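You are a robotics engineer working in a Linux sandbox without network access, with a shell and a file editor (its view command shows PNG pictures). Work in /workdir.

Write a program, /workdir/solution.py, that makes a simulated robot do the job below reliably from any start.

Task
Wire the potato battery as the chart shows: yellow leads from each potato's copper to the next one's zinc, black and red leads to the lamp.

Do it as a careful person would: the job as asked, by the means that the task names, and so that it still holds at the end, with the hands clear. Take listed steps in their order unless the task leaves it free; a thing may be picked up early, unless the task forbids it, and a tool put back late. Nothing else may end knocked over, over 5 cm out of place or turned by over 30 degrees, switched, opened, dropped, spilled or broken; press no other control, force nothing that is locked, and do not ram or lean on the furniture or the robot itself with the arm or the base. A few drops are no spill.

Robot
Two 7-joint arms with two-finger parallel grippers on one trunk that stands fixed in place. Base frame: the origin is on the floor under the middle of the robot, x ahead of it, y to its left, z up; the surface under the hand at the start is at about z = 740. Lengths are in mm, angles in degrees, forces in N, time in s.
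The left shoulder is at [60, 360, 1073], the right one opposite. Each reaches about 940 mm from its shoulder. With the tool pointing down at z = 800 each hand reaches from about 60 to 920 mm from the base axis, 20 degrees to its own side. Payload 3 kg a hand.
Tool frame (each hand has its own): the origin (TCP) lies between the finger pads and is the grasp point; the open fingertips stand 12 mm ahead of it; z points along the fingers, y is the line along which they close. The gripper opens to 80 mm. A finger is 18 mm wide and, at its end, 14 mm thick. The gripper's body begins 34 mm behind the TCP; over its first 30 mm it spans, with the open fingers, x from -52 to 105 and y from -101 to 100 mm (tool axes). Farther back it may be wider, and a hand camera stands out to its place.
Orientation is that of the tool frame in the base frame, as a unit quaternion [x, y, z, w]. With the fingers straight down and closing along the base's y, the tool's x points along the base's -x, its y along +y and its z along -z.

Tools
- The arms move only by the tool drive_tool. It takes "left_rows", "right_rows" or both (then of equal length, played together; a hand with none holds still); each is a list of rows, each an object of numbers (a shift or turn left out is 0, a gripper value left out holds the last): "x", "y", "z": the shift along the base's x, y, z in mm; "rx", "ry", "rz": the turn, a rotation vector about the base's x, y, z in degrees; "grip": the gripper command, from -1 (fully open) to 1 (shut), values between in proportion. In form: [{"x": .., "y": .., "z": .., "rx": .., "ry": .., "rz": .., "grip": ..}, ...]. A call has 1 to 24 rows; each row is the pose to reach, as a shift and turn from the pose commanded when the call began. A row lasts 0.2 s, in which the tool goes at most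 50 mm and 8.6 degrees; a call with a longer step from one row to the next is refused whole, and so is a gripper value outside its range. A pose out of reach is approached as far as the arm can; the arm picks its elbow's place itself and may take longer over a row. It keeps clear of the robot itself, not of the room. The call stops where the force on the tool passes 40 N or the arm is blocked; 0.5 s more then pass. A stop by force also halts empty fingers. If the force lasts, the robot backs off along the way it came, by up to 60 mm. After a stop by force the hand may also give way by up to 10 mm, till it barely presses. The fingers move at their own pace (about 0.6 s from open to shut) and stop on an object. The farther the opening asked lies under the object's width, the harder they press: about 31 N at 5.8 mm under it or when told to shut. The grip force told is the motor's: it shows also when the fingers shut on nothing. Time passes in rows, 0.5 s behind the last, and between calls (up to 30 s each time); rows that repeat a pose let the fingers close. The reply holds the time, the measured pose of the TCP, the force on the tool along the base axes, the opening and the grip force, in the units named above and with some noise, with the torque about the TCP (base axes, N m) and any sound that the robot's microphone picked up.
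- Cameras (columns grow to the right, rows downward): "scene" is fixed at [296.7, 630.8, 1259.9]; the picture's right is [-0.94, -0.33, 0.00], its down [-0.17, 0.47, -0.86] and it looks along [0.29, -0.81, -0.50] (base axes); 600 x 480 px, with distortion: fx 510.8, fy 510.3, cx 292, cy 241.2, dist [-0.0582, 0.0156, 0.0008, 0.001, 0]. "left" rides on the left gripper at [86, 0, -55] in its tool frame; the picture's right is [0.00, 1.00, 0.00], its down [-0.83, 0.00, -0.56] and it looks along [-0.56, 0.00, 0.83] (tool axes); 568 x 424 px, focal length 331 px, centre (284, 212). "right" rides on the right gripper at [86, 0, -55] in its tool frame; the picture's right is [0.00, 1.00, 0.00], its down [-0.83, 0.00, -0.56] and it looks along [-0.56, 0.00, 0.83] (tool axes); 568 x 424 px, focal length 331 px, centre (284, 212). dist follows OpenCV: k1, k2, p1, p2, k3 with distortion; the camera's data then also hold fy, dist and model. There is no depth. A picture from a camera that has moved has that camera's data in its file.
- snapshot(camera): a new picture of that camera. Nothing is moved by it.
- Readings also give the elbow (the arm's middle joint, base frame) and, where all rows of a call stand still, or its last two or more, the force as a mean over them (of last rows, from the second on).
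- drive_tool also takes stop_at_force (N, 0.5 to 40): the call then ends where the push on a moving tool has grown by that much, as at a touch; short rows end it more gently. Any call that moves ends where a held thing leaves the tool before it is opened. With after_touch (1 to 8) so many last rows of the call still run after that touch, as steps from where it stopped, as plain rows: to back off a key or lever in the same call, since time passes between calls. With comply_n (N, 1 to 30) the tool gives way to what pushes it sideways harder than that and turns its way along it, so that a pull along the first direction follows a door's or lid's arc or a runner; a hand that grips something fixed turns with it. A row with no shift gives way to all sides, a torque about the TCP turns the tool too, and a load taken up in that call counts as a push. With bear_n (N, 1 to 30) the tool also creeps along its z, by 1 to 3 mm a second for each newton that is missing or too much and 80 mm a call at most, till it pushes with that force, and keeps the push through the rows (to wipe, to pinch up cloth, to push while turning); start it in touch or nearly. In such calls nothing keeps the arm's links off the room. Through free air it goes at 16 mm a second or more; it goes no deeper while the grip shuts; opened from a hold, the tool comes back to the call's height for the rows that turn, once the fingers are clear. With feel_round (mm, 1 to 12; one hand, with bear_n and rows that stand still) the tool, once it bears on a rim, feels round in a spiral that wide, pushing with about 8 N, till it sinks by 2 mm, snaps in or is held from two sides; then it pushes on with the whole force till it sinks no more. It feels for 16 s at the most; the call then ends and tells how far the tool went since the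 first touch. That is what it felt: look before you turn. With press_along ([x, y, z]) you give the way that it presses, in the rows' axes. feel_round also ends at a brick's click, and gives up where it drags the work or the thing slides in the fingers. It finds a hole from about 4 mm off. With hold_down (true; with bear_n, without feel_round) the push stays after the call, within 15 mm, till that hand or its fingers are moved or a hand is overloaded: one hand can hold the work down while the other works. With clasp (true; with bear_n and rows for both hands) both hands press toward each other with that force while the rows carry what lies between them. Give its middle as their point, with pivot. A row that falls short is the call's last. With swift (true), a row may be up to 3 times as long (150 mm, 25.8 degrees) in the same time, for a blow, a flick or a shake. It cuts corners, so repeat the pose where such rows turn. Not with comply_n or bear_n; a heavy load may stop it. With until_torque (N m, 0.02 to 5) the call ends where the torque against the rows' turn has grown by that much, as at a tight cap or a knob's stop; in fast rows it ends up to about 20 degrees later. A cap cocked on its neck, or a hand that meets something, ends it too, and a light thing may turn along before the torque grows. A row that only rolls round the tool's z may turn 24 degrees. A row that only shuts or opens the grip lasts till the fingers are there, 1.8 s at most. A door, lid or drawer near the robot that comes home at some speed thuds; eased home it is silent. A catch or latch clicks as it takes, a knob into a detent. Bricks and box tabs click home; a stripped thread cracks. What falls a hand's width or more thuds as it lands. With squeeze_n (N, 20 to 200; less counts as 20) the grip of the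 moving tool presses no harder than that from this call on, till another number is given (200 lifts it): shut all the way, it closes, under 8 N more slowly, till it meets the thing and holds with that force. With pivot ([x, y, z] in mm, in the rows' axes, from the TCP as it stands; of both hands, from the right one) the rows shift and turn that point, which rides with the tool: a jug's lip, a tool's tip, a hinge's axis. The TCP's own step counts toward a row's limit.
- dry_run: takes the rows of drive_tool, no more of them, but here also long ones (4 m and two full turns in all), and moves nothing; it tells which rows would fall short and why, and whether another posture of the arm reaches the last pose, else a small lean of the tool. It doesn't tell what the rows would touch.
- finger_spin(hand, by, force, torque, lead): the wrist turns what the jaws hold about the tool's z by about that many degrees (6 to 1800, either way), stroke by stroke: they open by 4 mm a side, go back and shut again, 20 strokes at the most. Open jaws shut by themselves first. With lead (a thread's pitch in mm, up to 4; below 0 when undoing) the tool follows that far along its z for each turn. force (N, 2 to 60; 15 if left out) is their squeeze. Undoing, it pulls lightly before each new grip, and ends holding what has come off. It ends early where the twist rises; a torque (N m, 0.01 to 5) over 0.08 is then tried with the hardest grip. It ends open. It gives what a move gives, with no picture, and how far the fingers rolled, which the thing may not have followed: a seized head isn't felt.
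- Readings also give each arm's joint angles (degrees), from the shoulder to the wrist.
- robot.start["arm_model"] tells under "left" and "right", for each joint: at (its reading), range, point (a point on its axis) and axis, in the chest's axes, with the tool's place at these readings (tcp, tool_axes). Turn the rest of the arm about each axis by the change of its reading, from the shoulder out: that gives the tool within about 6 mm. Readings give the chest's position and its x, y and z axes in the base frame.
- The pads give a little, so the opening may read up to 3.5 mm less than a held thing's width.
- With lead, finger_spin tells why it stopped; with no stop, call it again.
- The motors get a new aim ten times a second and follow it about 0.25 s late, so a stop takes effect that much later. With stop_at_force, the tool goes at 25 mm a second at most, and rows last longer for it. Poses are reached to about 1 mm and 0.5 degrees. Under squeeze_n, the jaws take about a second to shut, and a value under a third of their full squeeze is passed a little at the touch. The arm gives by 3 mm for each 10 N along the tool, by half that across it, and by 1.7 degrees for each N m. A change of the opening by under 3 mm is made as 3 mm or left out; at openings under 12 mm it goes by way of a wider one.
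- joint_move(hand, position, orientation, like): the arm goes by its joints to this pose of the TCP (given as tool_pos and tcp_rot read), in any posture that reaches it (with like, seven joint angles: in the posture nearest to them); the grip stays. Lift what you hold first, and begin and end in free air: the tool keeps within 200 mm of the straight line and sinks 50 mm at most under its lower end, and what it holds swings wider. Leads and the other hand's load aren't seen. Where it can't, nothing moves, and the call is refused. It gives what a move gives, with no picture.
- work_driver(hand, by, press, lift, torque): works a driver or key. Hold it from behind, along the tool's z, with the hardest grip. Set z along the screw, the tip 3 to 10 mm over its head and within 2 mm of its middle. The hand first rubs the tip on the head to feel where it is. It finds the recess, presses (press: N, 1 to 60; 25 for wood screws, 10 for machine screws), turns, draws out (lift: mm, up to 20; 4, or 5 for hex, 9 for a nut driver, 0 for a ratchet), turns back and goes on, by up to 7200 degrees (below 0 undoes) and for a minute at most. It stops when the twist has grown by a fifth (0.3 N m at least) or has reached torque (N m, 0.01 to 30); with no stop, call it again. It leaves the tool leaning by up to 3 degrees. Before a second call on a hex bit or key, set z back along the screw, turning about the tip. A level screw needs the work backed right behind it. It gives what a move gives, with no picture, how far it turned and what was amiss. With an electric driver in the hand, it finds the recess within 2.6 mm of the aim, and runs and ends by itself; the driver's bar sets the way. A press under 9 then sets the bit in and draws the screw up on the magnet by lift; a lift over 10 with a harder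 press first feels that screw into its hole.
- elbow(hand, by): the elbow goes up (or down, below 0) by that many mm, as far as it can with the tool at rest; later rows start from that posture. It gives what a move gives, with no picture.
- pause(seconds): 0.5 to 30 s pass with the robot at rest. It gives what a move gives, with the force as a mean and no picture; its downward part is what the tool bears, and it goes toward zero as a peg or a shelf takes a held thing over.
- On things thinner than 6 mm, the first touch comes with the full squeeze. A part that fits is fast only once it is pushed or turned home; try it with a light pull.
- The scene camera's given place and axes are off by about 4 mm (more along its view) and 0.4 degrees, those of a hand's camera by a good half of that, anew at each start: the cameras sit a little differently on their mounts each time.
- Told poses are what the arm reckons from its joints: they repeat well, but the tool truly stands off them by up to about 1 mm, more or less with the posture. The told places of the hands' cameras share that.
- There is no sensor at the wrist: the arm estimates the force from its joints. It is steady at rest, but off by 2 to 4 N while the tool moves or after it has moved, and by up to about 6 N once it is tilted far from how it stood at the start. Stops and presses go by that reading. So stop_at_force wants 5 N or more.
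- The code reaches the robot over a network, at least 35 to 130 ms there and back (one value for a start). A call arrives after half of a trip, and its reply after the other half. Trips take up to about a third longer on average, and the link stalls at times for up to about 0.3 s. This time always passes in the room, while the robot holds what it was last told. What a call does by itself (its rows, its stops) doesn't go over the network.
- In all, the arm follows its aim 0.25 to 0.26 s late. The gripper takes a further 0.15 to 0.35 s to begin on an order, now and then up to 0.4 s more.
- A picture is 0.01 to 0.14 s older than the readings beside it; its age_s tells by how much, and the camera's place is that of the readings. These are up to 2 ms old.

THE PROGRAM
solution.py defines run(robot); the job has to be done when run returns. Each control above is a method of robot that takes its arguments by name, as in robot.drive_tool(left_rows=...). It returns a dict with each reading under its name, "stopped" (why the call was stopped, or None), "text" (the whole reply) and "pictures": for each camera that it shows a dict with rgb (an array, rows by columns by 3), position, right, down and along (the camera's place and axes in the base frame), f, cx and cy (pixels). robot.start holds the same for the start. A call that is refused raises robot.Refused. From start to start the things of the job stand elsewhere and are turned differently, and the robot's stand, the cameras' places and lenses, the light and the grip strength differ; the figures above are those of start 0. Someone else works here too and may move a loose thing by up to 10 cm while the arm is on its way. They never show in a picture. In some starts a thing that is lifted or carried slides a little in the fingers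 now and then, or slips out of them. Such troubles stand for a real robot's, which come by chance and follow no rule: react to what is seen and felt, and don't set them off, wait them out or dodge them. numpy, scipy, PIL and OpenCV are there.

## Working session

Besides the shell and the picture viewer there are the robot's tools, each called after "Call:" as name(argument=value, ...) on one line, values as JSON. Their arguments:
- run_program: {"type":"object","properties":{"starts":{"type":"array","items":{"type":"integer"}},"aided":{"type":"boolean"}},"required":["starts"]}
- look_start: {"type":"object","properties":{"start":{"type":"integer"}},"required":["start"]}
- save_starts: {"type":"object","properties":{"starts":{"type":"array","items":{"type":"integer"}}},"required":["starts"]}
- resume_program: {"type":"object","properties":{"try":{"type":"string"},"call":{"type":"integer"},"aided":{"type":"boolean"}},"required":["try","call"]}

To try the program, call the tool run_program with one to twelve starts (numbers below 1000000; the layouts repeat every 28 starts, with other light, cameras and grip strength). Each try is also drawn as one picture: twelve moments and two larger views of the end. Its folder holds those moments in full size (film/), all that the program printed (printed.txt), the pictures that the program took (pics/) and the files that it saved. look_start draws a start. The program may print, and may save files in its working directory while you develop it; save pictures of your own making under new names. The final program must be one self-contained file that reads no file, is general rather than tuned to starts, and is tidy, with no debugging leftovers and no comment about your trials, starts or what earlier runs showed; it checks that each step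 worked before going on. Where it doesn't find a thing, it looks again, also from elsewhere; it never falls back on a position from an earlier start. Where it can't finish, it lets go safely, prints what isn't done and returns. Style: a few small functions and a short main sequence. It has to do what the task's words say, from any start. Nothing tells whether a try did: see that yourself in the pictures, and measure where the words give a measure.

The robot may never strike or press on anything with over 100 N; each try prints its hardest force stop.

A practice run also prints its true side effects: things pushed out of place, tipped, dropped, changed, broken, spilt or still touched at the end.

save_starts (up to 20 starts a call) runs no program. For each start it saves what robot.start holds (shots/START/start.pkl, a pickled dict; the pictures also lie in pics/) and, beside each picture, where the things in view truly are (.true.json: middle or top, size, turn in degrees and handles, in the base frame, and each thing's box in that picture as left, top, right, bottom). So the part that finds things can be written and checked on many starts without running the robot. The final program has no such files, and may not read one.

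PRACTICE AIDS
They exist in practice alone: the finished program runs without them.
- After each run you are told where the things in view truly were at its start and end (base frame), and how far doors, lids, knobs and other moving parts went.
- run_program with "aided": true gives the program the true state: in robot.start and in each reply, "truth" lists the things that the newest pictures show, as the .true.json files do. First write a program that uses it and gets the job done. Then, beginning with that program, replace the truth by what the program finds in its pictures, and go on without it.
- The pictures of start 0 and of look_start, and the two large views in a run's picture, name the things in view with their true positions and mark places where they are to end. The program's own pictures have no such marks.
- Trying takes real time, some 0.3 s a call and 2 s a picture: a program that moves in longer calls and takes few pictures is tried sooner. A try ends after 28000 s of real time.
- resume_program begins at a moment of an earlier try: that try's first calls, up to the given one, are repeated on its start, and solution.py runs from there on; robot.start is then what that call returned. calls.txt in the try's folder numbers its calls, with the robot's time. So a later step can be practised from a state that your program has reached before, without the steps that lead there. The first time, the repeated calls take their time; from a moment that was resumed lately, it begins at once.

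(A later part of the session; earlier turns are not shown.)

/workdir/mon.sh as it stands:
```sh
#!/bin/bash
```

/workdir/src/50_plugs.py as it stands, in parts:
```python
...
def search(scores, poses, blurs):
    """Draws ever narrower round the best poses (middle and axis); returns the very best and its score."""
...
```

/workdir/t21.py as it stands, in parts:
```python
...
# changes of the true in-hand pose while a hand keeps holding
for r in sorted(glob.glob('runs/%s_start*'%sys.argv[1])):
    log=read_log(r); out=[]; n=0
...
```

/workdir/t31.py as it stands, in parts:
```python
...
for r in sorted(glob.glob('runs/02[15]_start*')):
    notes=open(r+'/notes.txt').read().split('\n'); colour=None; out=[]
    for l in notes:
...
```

Call:
run_program(starts=[100,101,102,103,104,105,106,107,108,109,110])

```text
start 100: the program ran to its end; ended at 2527 s after 1919 calls; force stops 0; side effects: none; picture: runs/026_start100/film.png
truly, at the start (base frame, mm): black lead middle [353.0, -26.0, 764.0]; black lamp plug middle [333.0, 28.0, 746.0], turned 11.0 degrees; zinc nail plug middle [314.0, -104.0, 747.0], turned -124.0 degrees; red lead middle [605.0, 177.0, 745.0]; red lamp plug middle [620.0, 205.0, 746.0], turned 82.0 degrees; copper strip plug middle [610.0, 171.0, 749.0], turned 132.0 degrees; yellow lead middle [513.0, 175.0, 745.0]; copper strip plug middle [496.0, 168.0, 746.0], turned -42.0 degrees; zinc nail plug middle [534.0, 170.0, 746.0], turned 127.0 degrees; yellow lead middle [319.0, -262.0, 752.0]; copper strip plug middle [279.0, -351.0, 746.0], turned 96.0 degrees; zinc nail plug middle [261.0, -308.0, 746.0], turned 170.0 degrees; yellow lead middle [326.0, -285.0, 758.0]; copper strip plug middle [327.0, -256.0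, 746.0], turned -55.0 degrees; zinc nail plug middle [260.0, -231.0, 746.0], turned -107.0 degrees; yellow lead middle [483.0, -358.0, 760.0]
truly, at the end (base frame, mm): black lead middle [353.0, -25.0, 764.0]; black lamp plug middle [333.0, 28.0, 746.0], turned 10.0 degrees; zinc nail plug middle [314.0, -104.0, 747.0], turned -126.0 degrees; red lead middle [511.0, -81.0, 797.0]; red lamp plug middle [496.0, -18.0, 774.0], turned 90.0 degrees; copper strip plug middle [503.0, -18.0, 794.0], turned 49.0 degrees; yellow lead middle [437.0, -248.0, 799.0]; copper strip plug middle [409.0, -289.0, 795.0], turned -91.0 degrees; zinc nail plug middle [499.0, -290.0, 795.0], turned 129.0 degrees; yellow lead middle [321.0, -267.0, 752.0]; copper strip plug middle [280.0, -351.0, 747.0], turned 86.0 degrees; zinc nail plug middle [261.0, -309.0, 747.0], turned 172.0 degrees; yellow lead middle [331.0, -284.0, 755.0]; copper strip plug middle [326.0, -256.0, 747.0], turned 90.0 degrees; zinc nail plug middle [260.0, -231.0, 746.0], turned -109.0 degrees; yellow lead middle [418.0, -79.0, 806.0]
419 s: the lead is no longer where it was seen
782 s: the lead got caught or slipped as it was lifted
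868 s: the lead got caught or slipped as it was lifted
1208 s: a move fell short (out of reach)
1215 s: a move fell short (out of reach)
1272 s: a move fell short (out of reach)
1278 s: a move fell short (out of reach)
1336 s: a move fell short (out of reach)
1342 s: a move fell short (out of reach)
1402 s: a move fell short (out of reach)
1408 s: a move fell short (out of reach)
1465 s: a move fell short (out of reach)
1472 s: a move fell short (out of reach)
1531 s: a move fell short (out of reach)
1537 s: a move fell short (out of reach)
1600 s: a move fell short (out of reach)
1665 s: a move fell short (out of reach)
1672 s: a move fell short (out of reach)
1732 s: a move fell short (out of reach)
1739 s: a move fell short (out of reach)
1794 s: a move fell short (out of reach)
1801 s: a move fell short (out of reach)
1856 s: a move fell short (out of reach)
1919 s: a move fell short (out of reach)
1926 s: a move fell short (out of reach)
1980 s: a move fell short (out of reach)
2042 s: a move fell short (out of reach)
2048 s: a move fell short (out of reach)
2107 s: a move fell short (out of reach)
2175 s: a move fell short (out of reach)
2182 s: a move fell short (out of reach)
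2238 s: a move fell short (out of reach)
2308 s: a move fell short (out of reach)
2315 s: a move fell short (out of reach)
2375 s: a move fell short (out of reach)
2443 s: a move fell short (out of reach)
2450 s: a move fell short (out of reach)
2511 s: a move fell short (out of reach)
Not done: the yellow lead between 2Cu and 3Zn
Not done: the yellow lead between 4Cu and 5Zn
Not done: the yellow lead between 5Cu and 6Zn
Not done: the black lead between 1Zn and black socket
Not done: the red lead between 6Cu and red socket
END 5 2526.6

start 101: the program ran to its end; ended at 2542 s after 2148 calls; force stops 0; side effects: none; picture: runs/026_start101/film.png
truly, at the start (base frame, mm): black lead middle [376.0, 171.0, 742.0]; black lamp plug middle [407.0, 103.0, 746.0], turned -48.0 degrees; zinc nail plug middle [382.0, 189.0, 746.0], turned -175.0 degrees; red lead middle [361.0, 125.0, 743.0]; red lamp plug middle [386.0, -20.0, 746.0], turned -131.0 degrees; copper strip plug middle [398.0, 229.0, 746.0], turned 103.0 degrees; yellow lead middle [504.0, 146.0, 745.0]; copper strip plug middle [401.0, 63.0, 746.0], turned -88.0 degrees; zinc nail plug middle [559.0, 176.0, 746.0], turned 94.0 degrees; yellow lead middle [445.0, -385.0, 755.0]; copper strip plug middle [446.0, -405.0, 746.0], turned -106.0 degrees; zinc nail plug middle [469.0, -361.0, 746.0], turned 0.0 degrees; yellow lead middle [533.0, -291.0, 768.0]; copper strip plug middle [613.0, -252.0, 746.0], turned 87.0 degrees; zinc nail plug middle [450.0, -252.0, 746.0], turned -93.0 degrees; yellow lead middle [541.0, -195.0, 765.0]
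truly, at the end (base frame, mm): black lead middle [376.0, 171.0, 742.0]; black lamp plug middle [408.0, 103.0, 746.0], turned -47.0 degrees; zinc nail plug middle [382.0, 189.0, 747.0], turned -175.0 degrees; red lead middle [359.0, 130.0, 744.0]; copper strip plug middle [398.0, 229.0, 747.0], turned 73.0 degrees; yellow lead middle [537.0, -141.0, 804.0]; copper strip plug middle [510.0, -190.0, 795.0], turned 91.0 degrees; zinc nail plug middle [600.0, -190.0, 795.0], turned -45.0 degrees; yellow lead middle [653.0, -481.0, 759.0]; copper strip plug middle [655.0, -470.0, 747.0], turned -83.0 degrees; zinc nail plug middle [636.0, -450.0, 747.0], turned -107.0 degrees; yellow lead middle [512.0, -86.0, 817.0]; zinc nail plug middle [510.0, -150.0, 795.0], turned 76.0 degrees; yellow lead middle [541.0, 28.0, 800.0]; yellow lead middle [590.0, -78.0, 803.0]; copper strip plug middle [600.0, -149.0, 795.0], turned -93.0 degrees
1205 s: no plug was seen hanging clear
1314 s: the lead got caught or slipped as it was lifted
1390 s: the lead got caught or slipped as it was lifted
1482 s: the lead got caught or slipped as it was lifted
1552 s: the fingers missed their aim (they are 0.7 mm apart)
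1592 s: a lead's free plug was not seen
1636 s: a lead's free plug was not seen
1702 s: the fingers missed their aim (they are 0.0 mm apart)
1745 s: a lead's free plug was not seen
1788 s: a lead's free plug was not seen
1858 s: the fingers missed their aim (they are 0.0 mm apart)
1902 s: a lead's free plug was not seen
1947 s: a lead's free plug was not seen
2025 s: the fingers missed their aim (they are 0.0 mm apart)
2067 s: a lead's free plug was not seen
2113 s: a lead's free plug was not seen
2160 s: a lead's free plug was not seen
2207 s: a lead's free plug was not seen
2250 s: a lead's free plug was not seen
2295 s: a lead's free plug was not seen
2340 s: a lead's free plug was not seen
2407 s: a move fell short (out of reach)
2481 s: the fingers missed their aim (they are 0.0 mm apart)
2520 s: a lead's free plug was not seen
Not done: the yellow lead between 1Cu and 2Zn
Not done: the yellow lead between 2Cu and 3Zn
Not done: the yellow lead between 5Cu and 6Zn
Not done: the black lead between 1Zn and black socket
Not done: the red lead between 6Cu and red socket
END 6 2541.5

start 102: the program ran to its end; ended at 4404 s after 3338 calls; force stops 0; side effects: none; picture: runs/026_start102/film.png
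truly, at the start (base frame, mm): black lead middle [453.0, 144.0, 752.0]; black lamp plug middle [434.0, 131.0, 746.0], turned -173.0 degrees; zinc nail plug middle [428.0, 174.0, 746.0], turned 105.0 degrees; red lead middle [664.0, -17.0, 757.0]; red lamp plug middle [769.0, 55.0, 746.0], turned -35.0 degrees; copper strip plug middle [691.0, -100.0, 747.0], turned -33.0 degrees; yellow lead middle [548.0, 104.0, 754.0]; copper strip plug middle [694.0, 170.0, 746.0], turned -125.0 degrees; zinc nail plug middle [408.0, 41.0, 746.0], turned -124.0 degrees; yellow lead middle [535.0, -355.0, 764.0]; copper strip plug middle [685.0, -314.0, 746.0], turned 1.0 degrees; zinc nail plug middle [388.0, -376.0, 746.0], turned -165.0 degrees; yellow lead middle [393.0, -233.0, 754.0]; copper strip plug middle [381.0, -188.0, 746.0], turned 153.0 degrees; zinc nail plug middle [398.0, -286.0, 746.0], turned -61.0 degrees; yellow lead middle [417.0, -298.0, 755.0]
truly, at the end (base frame, mm): black lead middle [528.0, -25.0, 813.0]; black lamp plug middle [510.0, -35.0, 799.0], turned 137.0 degrees; zinc nail plug middle [510.0, -104.0, 796.0], turned 48.0 degrees; red lead middle [608.0, -118.0, 812.0]; red lamp plug middle [600.0, -35.0, 799.0], turned 162.0 degrees; copper strip plug middle [600.0, -104.0, 795.0], turned -92.0 degrees; yellow lead middle [576.0, -137.0, 817.0]; copper strip plug middle [600.0, -202.0, 795.0], turned 92.0 degrees; zinc nail plug middle [600.0, -144.0, 795.0], turned -86.0 degrees; yellow lead middle [539.0, -128.0, 792.0]; copper strip plug middle [510.0, -144.0, 795.0], turned -87.0 degrees; zinc nail plug middle [510.0, -202.0, 795.0], turned 93.0 degrees; yellow lead middle [592.0, -304.0, 811.0]; copper strip plug middle [510.0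, -340.0, 795.0], turned -93.0 degrees; zinc nail plug middle [600.0, -340.0, 796.0], turned -150.0 degrees; yellow lead middle [507.0, -217.0, 808.0]
410 s: the lead got caught or slipped as it was lifted
878 s: a move fell short (out of reach)
879 s: a move fell short (out of reach)
1070 s: a move fell short (out of reach)
1072 s: a move fell short (out of reach)
1253 s: a move fell short (out of reach)
1255 s: a move fell short (out of reach)
1451 s: a move fell short (out of reach)
1452 s: a move fell short (out of reach)
1632 s: a move fell short (out of reach)
1633 s: a move fell short (out of reach)
1809 s: a move fell short (out of reach)
1811 s: a move fell short (out of reach)
1997 s: a move fell short (out of reach)
1999 s: a move fell short (out of reach)
2189 s: a move fell short (out of reach)
2190 s: a move fell short (out of reach)
2649 s: a move fell short (out of reach)
2652 s: a move fell short (out of reach)
2844 s: a move fell short (out of reach)
3236 s: the fingers missed their aim (they are 24.8 mm apart)
3306 s: the fingers missed their aim (they are 11.5 mm apart)
3376 s: the fingers missed their aim (they are 10.5 mm apart)
3421 s: no way was found to take hold of a lead
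3488 s: the lead is no longer where it was seen
3554 s: the fingers missed their aim (they are 11.2 mm apart)
END 14 4403.6

start 103: the program ran to its end; ended at 3609 s after 2563 calls; force stops 0; side effects: none; picture: runs/026_start103/film.png
truly, at the start (base frame, mm): black lead middle [375.0, 14.0, 756.0]; black lamp plug middle [335.0, 131.0, 746.0], turned 54.0 degrees; zinc nail plug middle [307.0, -88.0, 746.0], turned 165.0 degrees; red lead middle [347.0, 11.0, 754.0]; red lamp plug middle [360.0, -8.0, 748.0], turned -158.0 degrees; copper strip plug middle [332.0, -21.0, 748.0], turned 53.0 degrees; yellow lead middle [414.0, 228.0, 752.0]; zinc nail plug middle [369.0, 201.0, 746.0], turned -150.0 degrees; yellow lead middle [357.0, -260.0, 770.0]; copper strip plug middle [353.0, -222.0, 746.0], turned -155.0 degrees; zinc nail plug middle [334.0, -357.0, 746.0], turned 174.0 degrees; yellow lead middle [677.0, -203.0, 747.0]; copper strip plug middle [633.0, -29.0, 746.0], turned -153.0 degrees; zinc nail plug middle [722.0, -310.0, 746.0], turned 56.0 degrees; yellow lead middle [603.0, -288.0, 764.0]; copper strip plug middle [561.0, -245.0, 746.0], turned 55.0 degrees
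truly, at the end (base frame, mm): black lead middle [614.0, 317.0, 748.0]; black lamp plug middle [670.0, 290.0, 747.0], turned -90.0 degrees; zinc nail plug middle [492.0, 280.0, 747.0], turned 161.0 degrees; red lead middle [458.0, 349.0, 752.0]; red lamp plug middle [601.0, 315.0, 747.0], turned -125.0 degrees; copper strip plug middle [368.0, 302.0, 747.0], turned -142.0 degrees; yellow lead middle [524.0, -161.0, 801.0]; copper strip plug middle [550.0, -150.0, 795.0], turned 92.0 degrees; zinc nail plug middle [550.0, -92.0, 796.0], turned 31.0 degrees; yellow lead middle [500.0, -241.0, 802.0]; copper strip plug middle [460.0, -190.0, 795.0], turned -88.0 degrees; zinc nail plug middle [550.0, -190.0, 796.0], turned -171.0 degrees; yellow lead middle [677.0, -204.0, 745.0]; copper strip plug middle [633.0, -29.0, 747.0], turned -153.0 degrees; zinc nail plug middle [721.0, -310.0, 747.0], turned 56.0 degrees; yellow lead middle [490.0, -77.0, 814.0]
673 s: the lead got caught or slipped as it was lifted
1321 s: another lead hangs on this one
1451 s: another lead hangs on this one
1579 s: another lead hangs on this one
1710 s: another lead hangs on this one
1837 s: another lead hangs on this one
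1967 s: another lead hangs on this one
2086 s: the lead got caught or slipped as it was lifted
2160 s: the fingers missed their aim (they are 11.9 mm apart)
2265 s: another lead hangs on this one
2367 s: the fingers missed their aim (they are 11.9 mm apart)
2468 s: another lead hangs on this one
2562 s: the hand met something above the lead
2668 s: another lead hangs on this one
2768 s: the fingers missed their aim (they are 11.9 mm apart)
2869 s: another lead hangs on this one
2998 s: another lead hangs on this one
3098 s: the fingers missed their aim (they are 11.6 mm apart)
3201 s: another lead hangs on this one
3328 s: another lead hangs on this one
3427 s: the fingers missed their aim (they are 11.6 mm apart)
3469 s: no way was found to take hold of a lead
3517 s: no way was found to take hold of a lead
3592 s: the fingers missed their aim (they are 11.9 mm apart)
Not done: the yellow lead between 5Cu and 6Zn
Not done: the black lead between 1Zn and black socket
Not done: the red lead between 6Cu and red socket
END 8 3609.4

start 104: the program ran to its end; ended at 3706 s after 2945 calls; force stops 0; side effects: none; picture: runs/026_start104/film.png
truly, at the start (base frame, mm): black lead middle [363.0, -62.0, 745.0]; black lamp plug middle [365.0, -84.0, 746.0], turned -17.0 degrees; zinc nail plug middle [324.0, -52.0, 746.0], turned 165.0 degrees; red lead middle [583.0, 110.0, 767.0]; red lamp plug middle [647.0, 46.0, 746.0], turned -28.0 degrees; copper strip plug middle [507.0, 65.0, 775.0], turned -94.0 degrees; yellow lead middle [384.0, 35.0, 758.0]; copper strip plug middle [333.0, 21.0, 746.0], turned 167.0 degrees; zinc nail plug middle [402.0, 16.0, 746.0], turned -95.0 degrees; yellow lead middle [405.0, -442.0, 765.0]; copper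 strip plug middle [312.0, -462.0, 746.0], turned 172.0 degrees; zinc nail plug middle [529.0, -396.0, 746.0], turned 85.0 degrees; yellow lead middle [352.0, -285.0, 751.0]; copper strip plug middle [325.0, -199.0, 746.0], turned -144.0 degrees; zinc nail plug middle [351.0, -296.0, 748.0], turned 38.0 degrees; yellow lead middle [697.0, -481.0, 755.0]
truly, at the end (base frame, mm): black lead middle [446.0, -112.0, 803.0]; black lamp plug middle [460.0, -35.0, 800.0], turned -162.0 degrees; zinc nail plug middle [460.0, -104.0, 795.0], turned 8.0 degrees; red lead middle [544.0, -99.0, 811.0]; red lamp plug middle [550.0, -35.0, 799.0], turned -142.0 degrees; copper strip plug middle [559.0, -100.0, 804.0], turned -105.0 degrees; yellow lead middle [431.0, -230.0, 800.0]; copper strip plug middle [460.0, -242.0, 795.0], turned -87.0 degrees; zinc nail plug middle [460.0, -300.0, 795.0], turned -49.0 degrees; yellow lead middle [575.0, -133.0, 799.0]; copper strip plug middle [550.0, -202.0, 795.0], turned 88.0 degrees; zinc nail plug middle [544.0, -137.0, 795.0], turned -75.0 degrees; yellow lead middle [545.0, -230.0, 801.0]; copper strip plug middle [550.0, -300.0, 795.0], turned 92.0 degrees; zinc nail plug middle [550.0, -242.0, 796.0], turned 46.0 degrees; yellow lead middle [478.0, -130.0, 805.0]
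176 s: a move fell short (out of reach)
1090 s: the lead got caught or slipped as it was lifted
1246 s: no plug was seen hanging clear
1617 s: the lead got caught or slipped as it was lifted
1695 s: a move fell short (stopped in row 4 (right hand): the arm was blocked; the commanded pose is now the measured one)
1700 s: a move fell short (stopped in row 2 (right hand): the arm was blocked (hand on something outside); the commanded pose is now the measured one)
1702 s: a move fell short (stopped in row 2 (right hand): the arm was blocked (hand on something outside); the commanded pose is now the measured one)
1725 s: a move fell short (out of reach)
1727 s: a move fell short (out of reach)
1735 s: -1.0025 is not a number from -1 to 1
2597 s: a plug did not go home
2717 s: a lead's free plug was not seen
2773 s: a lead's free plug was not seen
2830 s: a lead's free plug was not seen
2887 s: a lead's free plug was not seen
2976 s: the lead is no longer where it was seen
3017 s: a lead's free plug was not seen
3106 s: the hand met something above the lead
3185 s: the lead is no longer where it was seen
3230 s: a lead's free plug was not seen
3283 s: a lead's free plug was not seen
3334 s: a lead's free plug was not seen
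3386 s: a lead's free plug was not seen
3437 s: a lead's free plug was not seen
3487 s: a lead's free plug was not seen
3561 s: a move fell short (out of reach)
3567 s: a move fell short (out of reach)
3602 s: a lead's free plug was not seen
3688 s: the lead is no longer where it was seen
Not done: the yellow lead between 5Cu and 6Zn
Not done: the red lead between 6Cu and red socket
END 12 3706.2

start 105: the program ran to its end; ended at 2098 s after 1626 calls; force stops 0; side effects: none; picture: runs/026_start105/film.png
truly, at the start (base frame, mm): black lead middle [525.0, 298.0, 751.0]; black lamp plug middle [494.0, 267.0, 746.0], turned -151.0 degrees; zinc nail plug middle [538.0, 274.0, 746.0], turned -83.0 degrees; red lead middle [500.0, 213.0, 759.0]; red lamp plug middle [427.0, 228.0, 746.0], turned -148.0 degrees; copper strip plug middle [452.0, 154.0, 746.0], turned -109.0 degrees; yellow lead middle [657.0, 299.0, 744.0]; copper strip plug middle [651.0, 266.0, 746.0], turned -2.0 degrees; zinc nail plug middle [699.0, 275.0, 746.0], turned -76.0 degrees; yellow lead middle [705.0, -302.0, 761.0]; copper strip plug middle [666.0, -252.0, 746.0], turned 71.0 degrees; zinc nail plug middle [795.0, -361.0, 746.0], turned 156.0 degrees; yellow lead middle [519.0, -369.0, 754.0]; copper strip plug middle [499.0, -344.0, 746.0], turned 97.0 degrees; zinc nail plug middle [544.0, -337.0, 746.0], turned -166.0 degrees; yellow lead middle [711.0, -246.0, 768.0]
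truly, at the end (base frame, mm): black lead middle [541.0, 43.0, 806.0]; black lamp plug middle [561.0, 115.0, 799.0], turned -96.0 degrees; zinc nail plug middle [561.0, 46.0, 796.0], turned 163.0 degrees; red lead middle [688.0, 60.0, 792.0]; red lamp plug middle [651.0, 115.0, 800.0], turned 59.0 degrees; copper strip plug middle [651.0, 46.0, 795.0], turned 93.0 degrees; yellow lead middle [687.0, -92.0, 797.0]; copper strip plug middle [650.0, -150.0, 797.0], turned -90.0 degrees; zinc nail plug middle [650.0, -92.0, 795.0], turned 116.0 degrees; yellow lead middle [539.0, -84.0, 804.0]; copper strip plug middle [560.0, -92.0, 797.0], turned -92.0 degrees; zinc nail plug middle [560.0, -150.0, 795.0], turned -137.0 degrees; yellow lead middle [631.0, 15.0, 798.0]; copper strip plug middle [650.0, -52.0, 795.0], turned 93.0 degrees; zinc nail plug middle [651.0, 6.0, 795.0], turned 152.0 degrees; yellow lead middle [536.0, -1.0, 803.0]
1262 s: the lead got caught or slipped as it was lifted
END 14 2098.3

start 106: the program ran to its end; ended at 2522 s after 1932 calls; force stops 0; side effects: none; picture: runs/026_start106/film.png
truly, at the start (base frame, mm): black lead middle [557.0, 247.0, 750.0]; black lamp plug middle [576.0, 296.0, 746.0], turned 97.0 degrees; zinc nail plug middle [664.0, 256.0, 746.0], turned 44.0 degrees; red lead middle [363.0, 185.0, 747.0]; red lamp plug middle [327.0, 116.0, 746.0], turned -146.0 degrees; copper strip plug middle [315.0, 204.0, 746.0], turned 106.0 degrees; yellow lead middle [383.0, 91.0, 760.0]; copper strip plug middle [336.0, 18.0, 746.0], turned -78.0 degrees; zinc nail plug middle [373.0, 91.0, 746.0], turned -171.0 degrees; yellow lead middle [354.0, -173.0, 755.0]; copper strip plug middle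 [354.0, -147.0, 746.0], turned 14.0 degrees; zinc nail plug middle [354.0, -199.0, 746.0], turned -61.0 degrees; yellow lead middle [464.0, -289.0, 748.0]; copper strip plug middle [628.0, -280.0, 755.0], turned -99.0 degrees; yellow lead middle [524.0, -249.0, 763.0]; copper strip plug middle [436.0, -302.0, 746.0], turned 80.0 degrees
truly, at the end (base frame, mm): black lead middle [468.0, 85.0, 810.0]; black lamp plug middle [450.0, 80.0, 800.0], turned 59.0 degrees; zinc nail plug middle [450.0, 11.0, 796.0], turned -154.0 degrees; red lead middle [543.0, 93.0, 801.0]; red lamp plug middle [540.0, 81.0, 799.0], turned -155.0 degrees; copper strip plug middle [541.0, 12.0, 797.0], turned -90.0 degrees; yellow lead middle [419.0, -134.0, 803.0]; copper strip plug middle [452.0, -126.0, 795.0], turned -86.0 degrees; zinc nail plug middle [453.0, -185.0, 795.0], turned -79.0 degrees; yellow lead middle [518.0, -127.0, 794.0]; copper strip plug middle [543.0, -183.0, 795.0], turned -89.0 degrees; zinc nail plug middle [542.0, -126.0, 796.0], turned -153.0 degrees; yellow lead middle [520.0, -19.0, 802.0]; copper strip plug middle [542.0, -85.0, 795.0], turned 90.0 degrees; zinc nail plug middle [541.0, -28.0, 796.0], turned -98.0 degrees; yellow lead middle [452.0, -12.0, 809.0]
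383 s: a move fell short (out of reach)
389 s: a move fell short (out of reach)
998 s: the lead got caught or slipped as it was lifted
1088 s: a move fell short (out of reach)
1093 s: a move fell short (out of reach)
1095 s: a move fell short (out of reach)
1160 s: a move fell short (out of reach)
1166 s: a move fell short (out of reach)
1807 s: the plug has slid too far in the fingers
1948 s: no plug was seen hanging clear
1948 s: -1.0025 is not a number from -1 to 1
1960 s: -1.0025 is not a number from -1 to 1
END 14 2522.0

start 107: the program ran to its end; ended at 2720 s after 2165 calls; force stops 0; side effects: none; picture: runs/026_start107/film.png
truly, at the start (base frame, mm): black lead middle [331.0, 118.0, 759.0]; black lamp plug middle [321.0, 187.0, 746.0], turned 133.0 degrees; zinc nail plug middle [309.0, 41.0, 746.0], turned -69.0 degrees; red lead middle [293.0, -65.0, 745.0]; red lamp plug middle [322.0, -90.0, 746.0], turned -30.0 degrees; copper strip plug middle [280.0, -83.0, 749.0], turned 59.0 degrees; yellow lead middle [602.0, 105.0, 754.0]; copper strip plug middle [578.0, 61.0, 746.0], turned -133.0 degrees; zinc nail plug middle [616.0, 119.0, 746.0], turned 101.0 degrees; yellow lead middle [304.0, -337.0, 755.0]; copper strip plug middle [309.0, -318.0, 746.0], turned -91.0 degrees; zinc nail plug middle [304.0, -348.0, 746.0], turned 67.0 degrees; yellow lead middle [322.0, -157.0, 767.0]; copper strip plug middle [309.0, -232.0, 746.0], turned -95.0 degrees; zinc nail plug middle [264.0, -137.0, 746.0], turned -171.0 degrees; yellow lead middle [452.0, -460.0, 755.0]
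truly, at the end (base frame, mm): black lead middle [427.0, -71.0, 823.0]; black lamp plug middle [410.0, 15.0, 799.0], turned -160.0 degrees; zinc nail plug middle [410.0, -54.0, 795.0], turned -29.0 degrees; red lead middle [485.0, -63.0, 804.0]; red lamp plug middle [500.0, 15.0, 799.0], turned -144.0 degrees; copper strip plug middle [500.0, -54.0, 795.0], turned -88.0 degrees; yellow lead middle [439.0, -259.0, 812.0]; copper strip plug middle [411.0, -192.0, 795.0], turned 92.0 degrees; zinc nail plug middle [411.0, -250.0, 795.0], turned 24.0 degrees; yellow lead middle [493.0, -171.0, 805.0]; copper strip plug middle [501.0, -249.0, 796.0], turned 91.0 degrees; zinc nail plug middle [501.0, -192.0, 795.0], turned 63.0 degrees; yellow lead middle [445.0, -244.0, 820.0]; copper strip plug middle [411.0, -290.0, 795.0], turned 93.0 degrees; zinc nail plug middle [501.0, -290.0, 795.0], turned 86.0 degrees; yellow lead middle [479.0, -157.0, 808.0]
637 s: the hand met something above the lead
984 s: the lead got caught or slipped as it was lifted
1041 s: a move fell short (out of reach)
1047 s: a move fell short (out of reach)
1165 s: a move fell short (out of reach)
1251 s: a move fell short (out of reach)
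1257 s: a move fell short (out of reach)
1315 s: a move fell short (out of reach)
1321 s: a move fell short (out of reach)
1378 s: a move fell short (out of reach)
1384 s: a move fell short (out of reach)
1438 s: a move fell short (out of reach)
1445 s: a move fell short (out of reach)
1478 s: no way was found to take hold of a lead
1528 s: no way was found to take hold of a lead
1600 s: a move fell short (out of reach)
1606 s: a move fell short (out of reach)
END 14 2719.6

start 108: the program ran to its end; ended at 2539 s after 1929 calls; force stops 0; side effects: none; picture: runs/026_start108/film.png
truly, at the start (base frame, mm): black lead middle [373.0, 303.0, 748.0]; black lamp plug middle [348.0, 269.0, 747.0], turned -118.0 degrees; zinc nail plug middle [385.0, 281.0, 746.0], turned -22.0 degrees; red lead middle [438.0, 290.0, 755.0]; red lamp plug middle [423.0, 274.0, 746.0], turned -82.0 degrees; yellow lead middle [584.0, 224.0, 755.0]; copper strip plug middle [583.0, 164.0, 746.0], turned -99.0 degrees; zinc nail plug middle [643.0, 210.0, 746.0], turned -10.0 degrees; yellow lead middle [348.0, -309.0, 765.0]; copper strip plug middle [328.0, -361.0, 746.0], turned -14.0 degrees; zinc nail plug middle [301.0, -241.0, 746.0], turned 133.0 degrees; yellow lead middle [327.0, -203.0, 761.0]; copper strip plug middle [304.0, -119.0, 746.0], turned 65.0 degrees; zinc nail plug middle [309.0, -219.0, 753.0], turned 116.0 degrees; yellow lead middle [499.0, -397.0, 755.0]; copper strip plug middle [436.0, -351.0, 746.0], turned -176.0 degrees
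truly, at the end (base frame, mm): black lead middle [409.0, 30.0, 812.0]; black lamp plug middle [410.0, 115.0, 799.0], turned 174.0 degrees; zinc nail plug middle [410.0, 46.0, 795.0], turned -130.0 degrees; red lead middle [472.0, 34.0, 811.0]; red lamp plug middle [500.0, 115.0, 799.0], turned 139.0 degrees; copper strip plug middle [500.0, 46.0, 795.0], turned 91.0 degrees; yellow lead middle [481.0, -71.0, 805.0]; copper strip plug middle [500.0, -52.0, 795.0], turned -87.0 degrees; zinc nail plug middle [500.0, 6.0, 795.0], turned -4.0 degrees; yellow lead middle [502.0, -172.0, 802.0]; copper strip plug middle [500.0, -150.0, 795.0], turned -91.0 degrees; zinc nail plug middle [500.0, -92.0, 795.0], turned -170.0 degrees; yellow lead middle [370.0, -44.0, 807.0]; copper strip plug middle [410.0, 6.0, 795.0], turned 87.0 degrees; zinc nail plug middle [410.0, -52.0, 795.0], turned 65.0 degrees; yellow lead middle [419.0, -80.0, 806.0]
638 s: a move fell short (out of reach)
696 s: a move fell short (out of reach)
1051 s: the lead got caught or slipped as it was lifted
1118 s: a move fell short (out of reach)
1126 s: a move fell short (out of reach)
1186 s: a move fell short (out of reach)
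1192 s: a move fell short (out of reach)
1282 s: a move fell short (out of reach)
1286 s: a move fell short (out of reach)
1288 s: a move fell short (out of reach)
1883 s: a move fell short (out of reach)
1891 s: a move fell short (out of reach)
1959 s: the hand met something above the lead
END 14 2539.3

start 109: the program ran to its end; ended at 2345 s after 1798 calls; force stops 0; side effects: none; picture: runs/026_start109/film.png
truly, at the start (base frame, mm): black lead middle [548.0, 310.0, 744.0]; black lamp plug middle [495.0, 267.0, 746.0], turned -145.0 degrees; zinc nail plug middle [529.0, 281.0, 746.0], turned -165.0 degrees; red lead middle [416.0, 145.0, 742.0]; red lamp plug middle [425.0, 7.0, 747.0], turned -7.0 degrees; copper strip plug middle [451.0, 171.0, 747.0], turned -65.0 degrees; yellow lead middle [642.0, 296.0, 753.0]; copper strip plug middle [644.0, 270.0, 746.0], turned -64.0 degrees; zinc nail plug middle [685.0, 268.0, 746.0], turned -148.0 degrees; yellow lead middle [454.0, -151.0, 757.0]; copper strip plug middle [471.0, -41.0, 746.0], turned -4.0 degrees; zinc nail plug middle [461.0, -171.0, 746.0], turned 122.0 degrees; yellow lead middle [519.0, -334.0, 758.0]; copper strip plug middle [500.0, -339.0, 746.0], turned 65.0 degrees; zinc nail plug middle [540.0, -348.0, 746.0], turned 133.0 degrees; yellow lead middle [443.0, -190.0, 756.0]
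truly, at the end (base frame, mm): black lead middle [521.0, 58.0, 799.0]; black lamp plug middle [560.0, 115.0, 799.0], turned -24.0 degrees; zinc nail plug middle [560.0, 46.0, 795.0], turned 57.0 degrees; red lead middle [611.0, 62.0, 809.0]; red lamp plug middle [650.0, 115.0, 799.0], turned -11.0 degrees; copper strip plug middle [650.0, 46.0, 795.0], turned -93.0 degrees; yellow lead middle [617.0, -130.0, 808.0]; copper strip plug middle [560.0, -190.0, 795.0], turned -90.0 degrees; zinc nail plug middle [650.0, -190.0, 795.0], turned -61.0 degrees; yellow lead middle [529.0, -59.0, 794.0]; copper strip plug middle [560.0, 6.0, 795.0], turned 87.0 degrees; zinc nail plug middle [560.0, -52.0, 795.0], turned -155.0 degrees; yellow lead middle [649.0, -69.0, 806.0]; copper strip plug middle [650.0, -150.0, 795.0], turned 87.0 degrees; zinc nail plug middle [650.0, -92.0, 796.0], turned 31.0 degrees; yellow lead middle [539.0, -153.0, 803.0]
413 s: the fingers missed their aim (they are 0.0 mm apart)
826 s: no plug was seen hanging clear
1238 s: the lead got caught or slipped as it was lifted
END 14 2344.8

start 110: the program ran to its end; ended at 2349 s after 1749 calls; force stops 0; side effects: none; picture: runs/026_start110/film.png
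truly, at the start (base frame, mm): black lead middle [538.0, 286.0, 749.0]; black lamp plug middle [536.0, 269.0, 747.0], turned -45.0 degrees; zinc nail plug middle [579.0, 266.0, 746.0], turned -16.0 degrees; red lead middle [529.0, 209.0, 758.0]; red lamp plug middle [519.0, 184.0, 746.0], turned 166.0 degrees; copper strip plug middle [493.0, 133.0, 747.0], turned -118.0 degrees; yellow lead middle [740.0, 296.0, 746.0]; copper strip plug middle [694.0, 278.0, 746.0], turned -124.0 degrees; zinc nail plug middle [738.0, 267.0, 746.0], turned 166.0 degrees; yellow lead middle [487.0, -212.0, 756.0]; copper strip plug middle [487.0, -107.0, 746.0], turned 168.0 degrees; zinc nail plug middle [503.0, -219.0, 746.0], turned -18.0 degrees; yellow lead middle [540.0, -235.0, 773.0]; copper strip plug middle [488.0, -171.0, 746.0], turned -127.0 degrees; zinc nail plug middle [635.0, -285.0, 775.0], turned -90.0 degrees; yellow lead middle [524.0, -292.0, 759.0]
truly, at the end (base frame, mm): black lead middle [602.0, 38.0, 814.0]; black lamp plug middle [618.0, 106.0, 799.0], turned -121.0 degrees; zinc nail plug middle [615.0, 37.0, 795.0], turned -176.0 degrees; red lead middle [709.0, 18.0, 811.0]; red lamp plug middle [707.0, 103.0, 799.0], turned -123.0 degrees; copper strip plug middle [705.0, 33.0, 795.0], turned 87.0 degrees; yellow lead middle [703.0, 13.0, 799.0]; copper strip plug middle [702.0, -64.0, 795.0], turned -89.0 degrees; zinc nail plug middle [704.0, -6.0, 796.0], turned -137.0 degrees; yellow lead middle [632.0, -78.0, 800.0]; copper strip plug middle [610.0, -101.0, 795.0], turned -92.0 degrees; zinc nail plug middle [608.0, -159.0, 795.0], turned 48.0 degrees; yellow lead middle [598.0, 18.0, 798.0]; copper strip plug middle [614.0, -3.0, 795.0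], turned 91.0 degrees; zinc nail plug middle [612.0, -61.0, 795.0], turned 104.0 degrees; yellow lead middle [634.0, -163.0, 831.0]
1308 s: no plug was seen hanging clear
1714 s: the lead is no longer where it was seen
END 14 2348.8
```

```bash
cd /workdir; pkill -f mon.sh; awk '{print $4}' /tmp/mon.txt | sort -n | tail -1
cat > sm.py <<'EOF'
import sys,glob,re
# sm.py run-prefix [starts]: compact summary of notes
for r in sorted(glob.glob('runs/%s_start*'%sys.argv[1]),key=lambda r:int(r.split('start')[1])):
    if sys.argv[2:] and r.split('start')[1] not in sys.argv[2:]: continue
    out=[];felt=0;blind=0
    try: lines=open(r+'/notes.txt').read().split('\n')
    except FileNotFoundError: continue
    for l in lines:
        w=l.split()
        if len(w)<3: continue
        k=w[2]
        if k=='GRASP': out.append('\n %s%s %s%s %s%s'%(w[0],w[1],w[3][0],w[4][0].upper(),re.search(r"\] (\S+) \[",l).group(1)[:3].replace('Non',''),l[l.rindex('['):l.rindex(']')+1]))
        elif k in('felt','miss'): felt+=1
        elif k=='sight' and w[3]=='None': blind+=1
        elif k=='push' and w[3]=='False': out.append('ns')
        elif k=='SEATED': out.append(w[3]+('(%dm)'%felt if felt else '')); felt=blind=0
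        elif k=='STOP':
            if 'reach' not in l and 'touch' not in l and 'grown' not in l: out.append('[STOP %s]'%' '.join(w[3:])[:60])
        elif k=='SETBACK':
            s=' '.join(w[3:]); s='reach' if 'out of reach' in s else s.replace('the ','').replace('a ','')[:28]; out.append('[%s %s]'%(w[1],s)); felt=blind=0
        elif k.isupper(): out.append('[%s %s]'%(w[1],' '.join(w[2:])[:40]))
        elif k in('recatch','regrip'): out.append(k+w[1])
    print(r.split('/')[1],' '.join(out))
EOF
python sm.py 026 100 101 104 | cut -c1-260 | head -70
```

```text
2685
026_start100 
 94#53 yR [137 -209 -17] [#69 SOUND heard: thud, thud] 2Zn ns 1Cu(1m) 
 391#115 yL cop[52 77 6] [#116 lead is no longer where it w] 
 467#139 yL [36 104 5] 3Zn 2Cu 
 733#194 yR [-90 -83 -4] [STOP stopped in row 4 (right hand): the force on the tool changed] [#197 lead got caught or slipped a] 
 827#220 yR [-40 109 22] [STOP stopped in row 2 (right hand): the force on the tool changed] [#223 lead got caught or slipped a] 
 911#246 yR [-1 327 -44] [#249 SOUND heard: thud] 4Zn 3Cu [#305 GONE 3Zn] 
 1183#305 yL zin[-200 -58 -41] [#305 reach] [#307 reach] 
 1251#328 yL zin[-199 -58 -41] [#328 reach] [#330 reach] 
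 1315#351 yL zin[-200 -58 -41] [#351 reach] [#353 reach] 
 1379#374 yL zin[-196 -59 -41] [#374 reach] [#376 reach] 
 1445#397 yL [-142 -72 -31] [#397 reach] [#399 reach] 
 1509#420 yL [-148 -69 -36] [#420 reach] [#422 reach] 
 1578#443 yL zin[-200 -58 -41] [#443 reach] 
 1644#466 yL [-143 -72 -31] [#466 reach] [#468 reach] 
 1711#489 yL zin[-197 -59 -41] [#489 reach] [#491 reach] 
 1773#512 yL [-143 -72 -31] [#512 reach] [#514 reach] 
 1836#535 yL [-132 -72 -43] [#535 reach] 
 1899#558 yL zin[-200 -58 -41] [#558 reach] [#560 reach] 
 1960#581 yL [-145 -70 -34] [#581 reach] 
 2022#604 yL zin[-200 -58 -41] [#604 reach] [#606 reach] 
 2085#627 yL [-142 -72 -30] [#627 reach] 
 2152#650 yL zin[-200 -57 -41] [#650 reach] [#652 reach] 
 2215#673 yL [-148 -70 -34] [#673 reach] 
 2282#696 yL zin[-200 -57 -41] [#696 reach] [#698 reach] 
 2351#719 yL [-142 -72 -30] [#719 reach] 
 2419#742 yL zin[-200 -57 -41] [#742 reach] [#744 reach] 
 2486#765 yL [-142 -73 -30] [#765 reach] [#767 END 5]
026_start101 
 87#53 yR [101 -99 -20] 2Zn 1Cu 
 358#111 yR [-10 -206 -17] 3Zn 2Cu 
 620#169 yR [-115 138 -42] 4Zn 3Cu 
 879#228 yR [181 -221 -33] 5Zn 4Cu 
 1140#289 yR [-76 -343 -19] [#301 no plug was seen hanging cle] 
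 1274#324 yL [-40 109 16] [STOP stopped in row 2 (left hand): the force on the tool changed ] [#327 lead got caught or slipped a] 
 1352#350 yL [-59 25 54] [STOP stopped in row 2 (left hand): the force on the tool changed ] [#352 SOUND heard: pop] [#352 lead got caught or slipped a] 
 1432#375 yL [-36 2 73] [STOP stopped in row 9 (left hand): the force on the tool changed ] [#378 lead got caught or slipped a] [#401 GONE 2Zn] [#401 GONE 2Cu] 
 1523#401 yL zin[-164 190 -41] [#402 fingers missed their aim (th] [#425 lead's free plug was not see] [#448 lead's free plug was not see] 
 1678#471 yL zin[-189 151 -37] [#472 fingers missed their aim (th] [#495 lead's free plug was not see] [#518 lead's free plug was not see] 
 1830#541 yL zin[-187 150 -41] [#542 fingers missed their aim (th] [#565 lead's free plug was not see] [#588 lead's free plug was not see] 
 1996#611 yL zin[-193 190 -41] [#612 fingers missed their aim (th] [#635 lead's free plug was not see] [#658 lead's free plug was not see] [#681 lead's free plug was not see] [#704 lead's free plug was not see] [#727 lead's free plug was not see] [#750 lead's 
 2386#796 yL zin[-194 41 -41] [#796 reach] 
 2448#819 yL zin[-195 40 -41] [#820 fingers missed their aim (th] [#843 lead's free plug was not see] [#845 END 6]
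026_start104 
 88#53 yR [-44 -199 -15] [#66 reach] [STOP stopped in row 4 (left hand): the held thing left the tool; ] [#68 SOUND heard: thud, thud] [#68 WITHDRAW right] 
 242#89 yR [175 -234 -36] [#92 SOUND heard: thud, thud] 2Zn 1Cu 
 502#149 yR cop[-173 238 -41] 3Zn 2Cu 
 770#210 yR [134 -101 -29] 4Zn 3Cu 
 1022#268 yR cop[62 -475 -41] [STOP stopped in row 17 (right hand): the arm was blocked (hand on] [#271 lead got caught or slipped a] 
 1130#294 yR [-156 -35 -32] [#316 no plug was seen hanging cle] 
 1314#339 yR cop[-67 -338 -41] 5Zn 4Cu 
 1577#399 yR [64 15 3] [STOP stopped in row 3 (right hand): the force on the tool changed] [#402 lead got caught or slipped a] 
 1655#425 yR [26 -466 -27] [STOP stopped in row 4 (right hand): the arm was blocked; the comm] [#428 move fell short (stopped in ] [STOP stopped in row 2 (right hand): the arm was blocked (hand on ] [#430 move fell short (stopped in ] [#430 SOUND heard: thud, 
 1763#460 yR [-42 -469 -44] 5Cu 6Zn 
 1999#515 bL [-117 146 -44] black 1Zn 
 2250#568 rL cop[2 287 -9] red ns ns [#614 UNSNAPPED 6Cu] ns [#635 plug did not go home] [#658 SOUND heard: pop] ns [#679 GONE 6Zn] [#679 GONE 6Cu] [#679 lead's free plug was not see] [#702 lead's free plug was not see] [#725 lead's free plug was not see] [#74
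 2942#771 yL zin[18 90 10] [#772 lead is no longer where it w] [#795 lead's free plug was not see] 
 3071#818 yL zin[-17 169 10] [STOP stopped in row 4 (left hand): the force on the tool changed ] [#819 hand met something above lea] 
 3154#842 yL zin[93 84 13] [#843 lead is no longer where it w] [#866 lead's free plug was not see] [#889 lead's free plug was not see] [#912 lead's free plug was not see] [#935 lead's free plug was not see] [#958 lead's free plug was not see] [#981 lead's free
 3535#1004 yL zin[-46 118 12] [#1004 reach] [#1006 reach] [#1027 lead's free plug was not see] 
 3656#1050 yL zin[93 82 13] [#1051 lead is no longer where it w] [#1053 WITHDRAW left] [#1053 END 12]
```

```bash
cd /workdir && wc -l src/*.py && ls runs | tail -15
```

```text
  177 src/10_base.py
  158 src/20_motion.py
  183 src/30_board.py
   80 src/40_cords.py
  191 src/50_plugs.py
   44 src/55_hanging.py
  121 src/60_layout.py
  135 src/70_grasp.py
  160 src/75_take.py
  217 src/80_pass.py
  130 src/85_insert.py
  244 src/95_main.py
 1840 total
024_start6
025_start13
025_start15
025_start16
026_start100
026_start101
026_start102
026_start103
026_start104
026_start105
026_start106
026_start107
026_start108
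026_start109
026_start110
```

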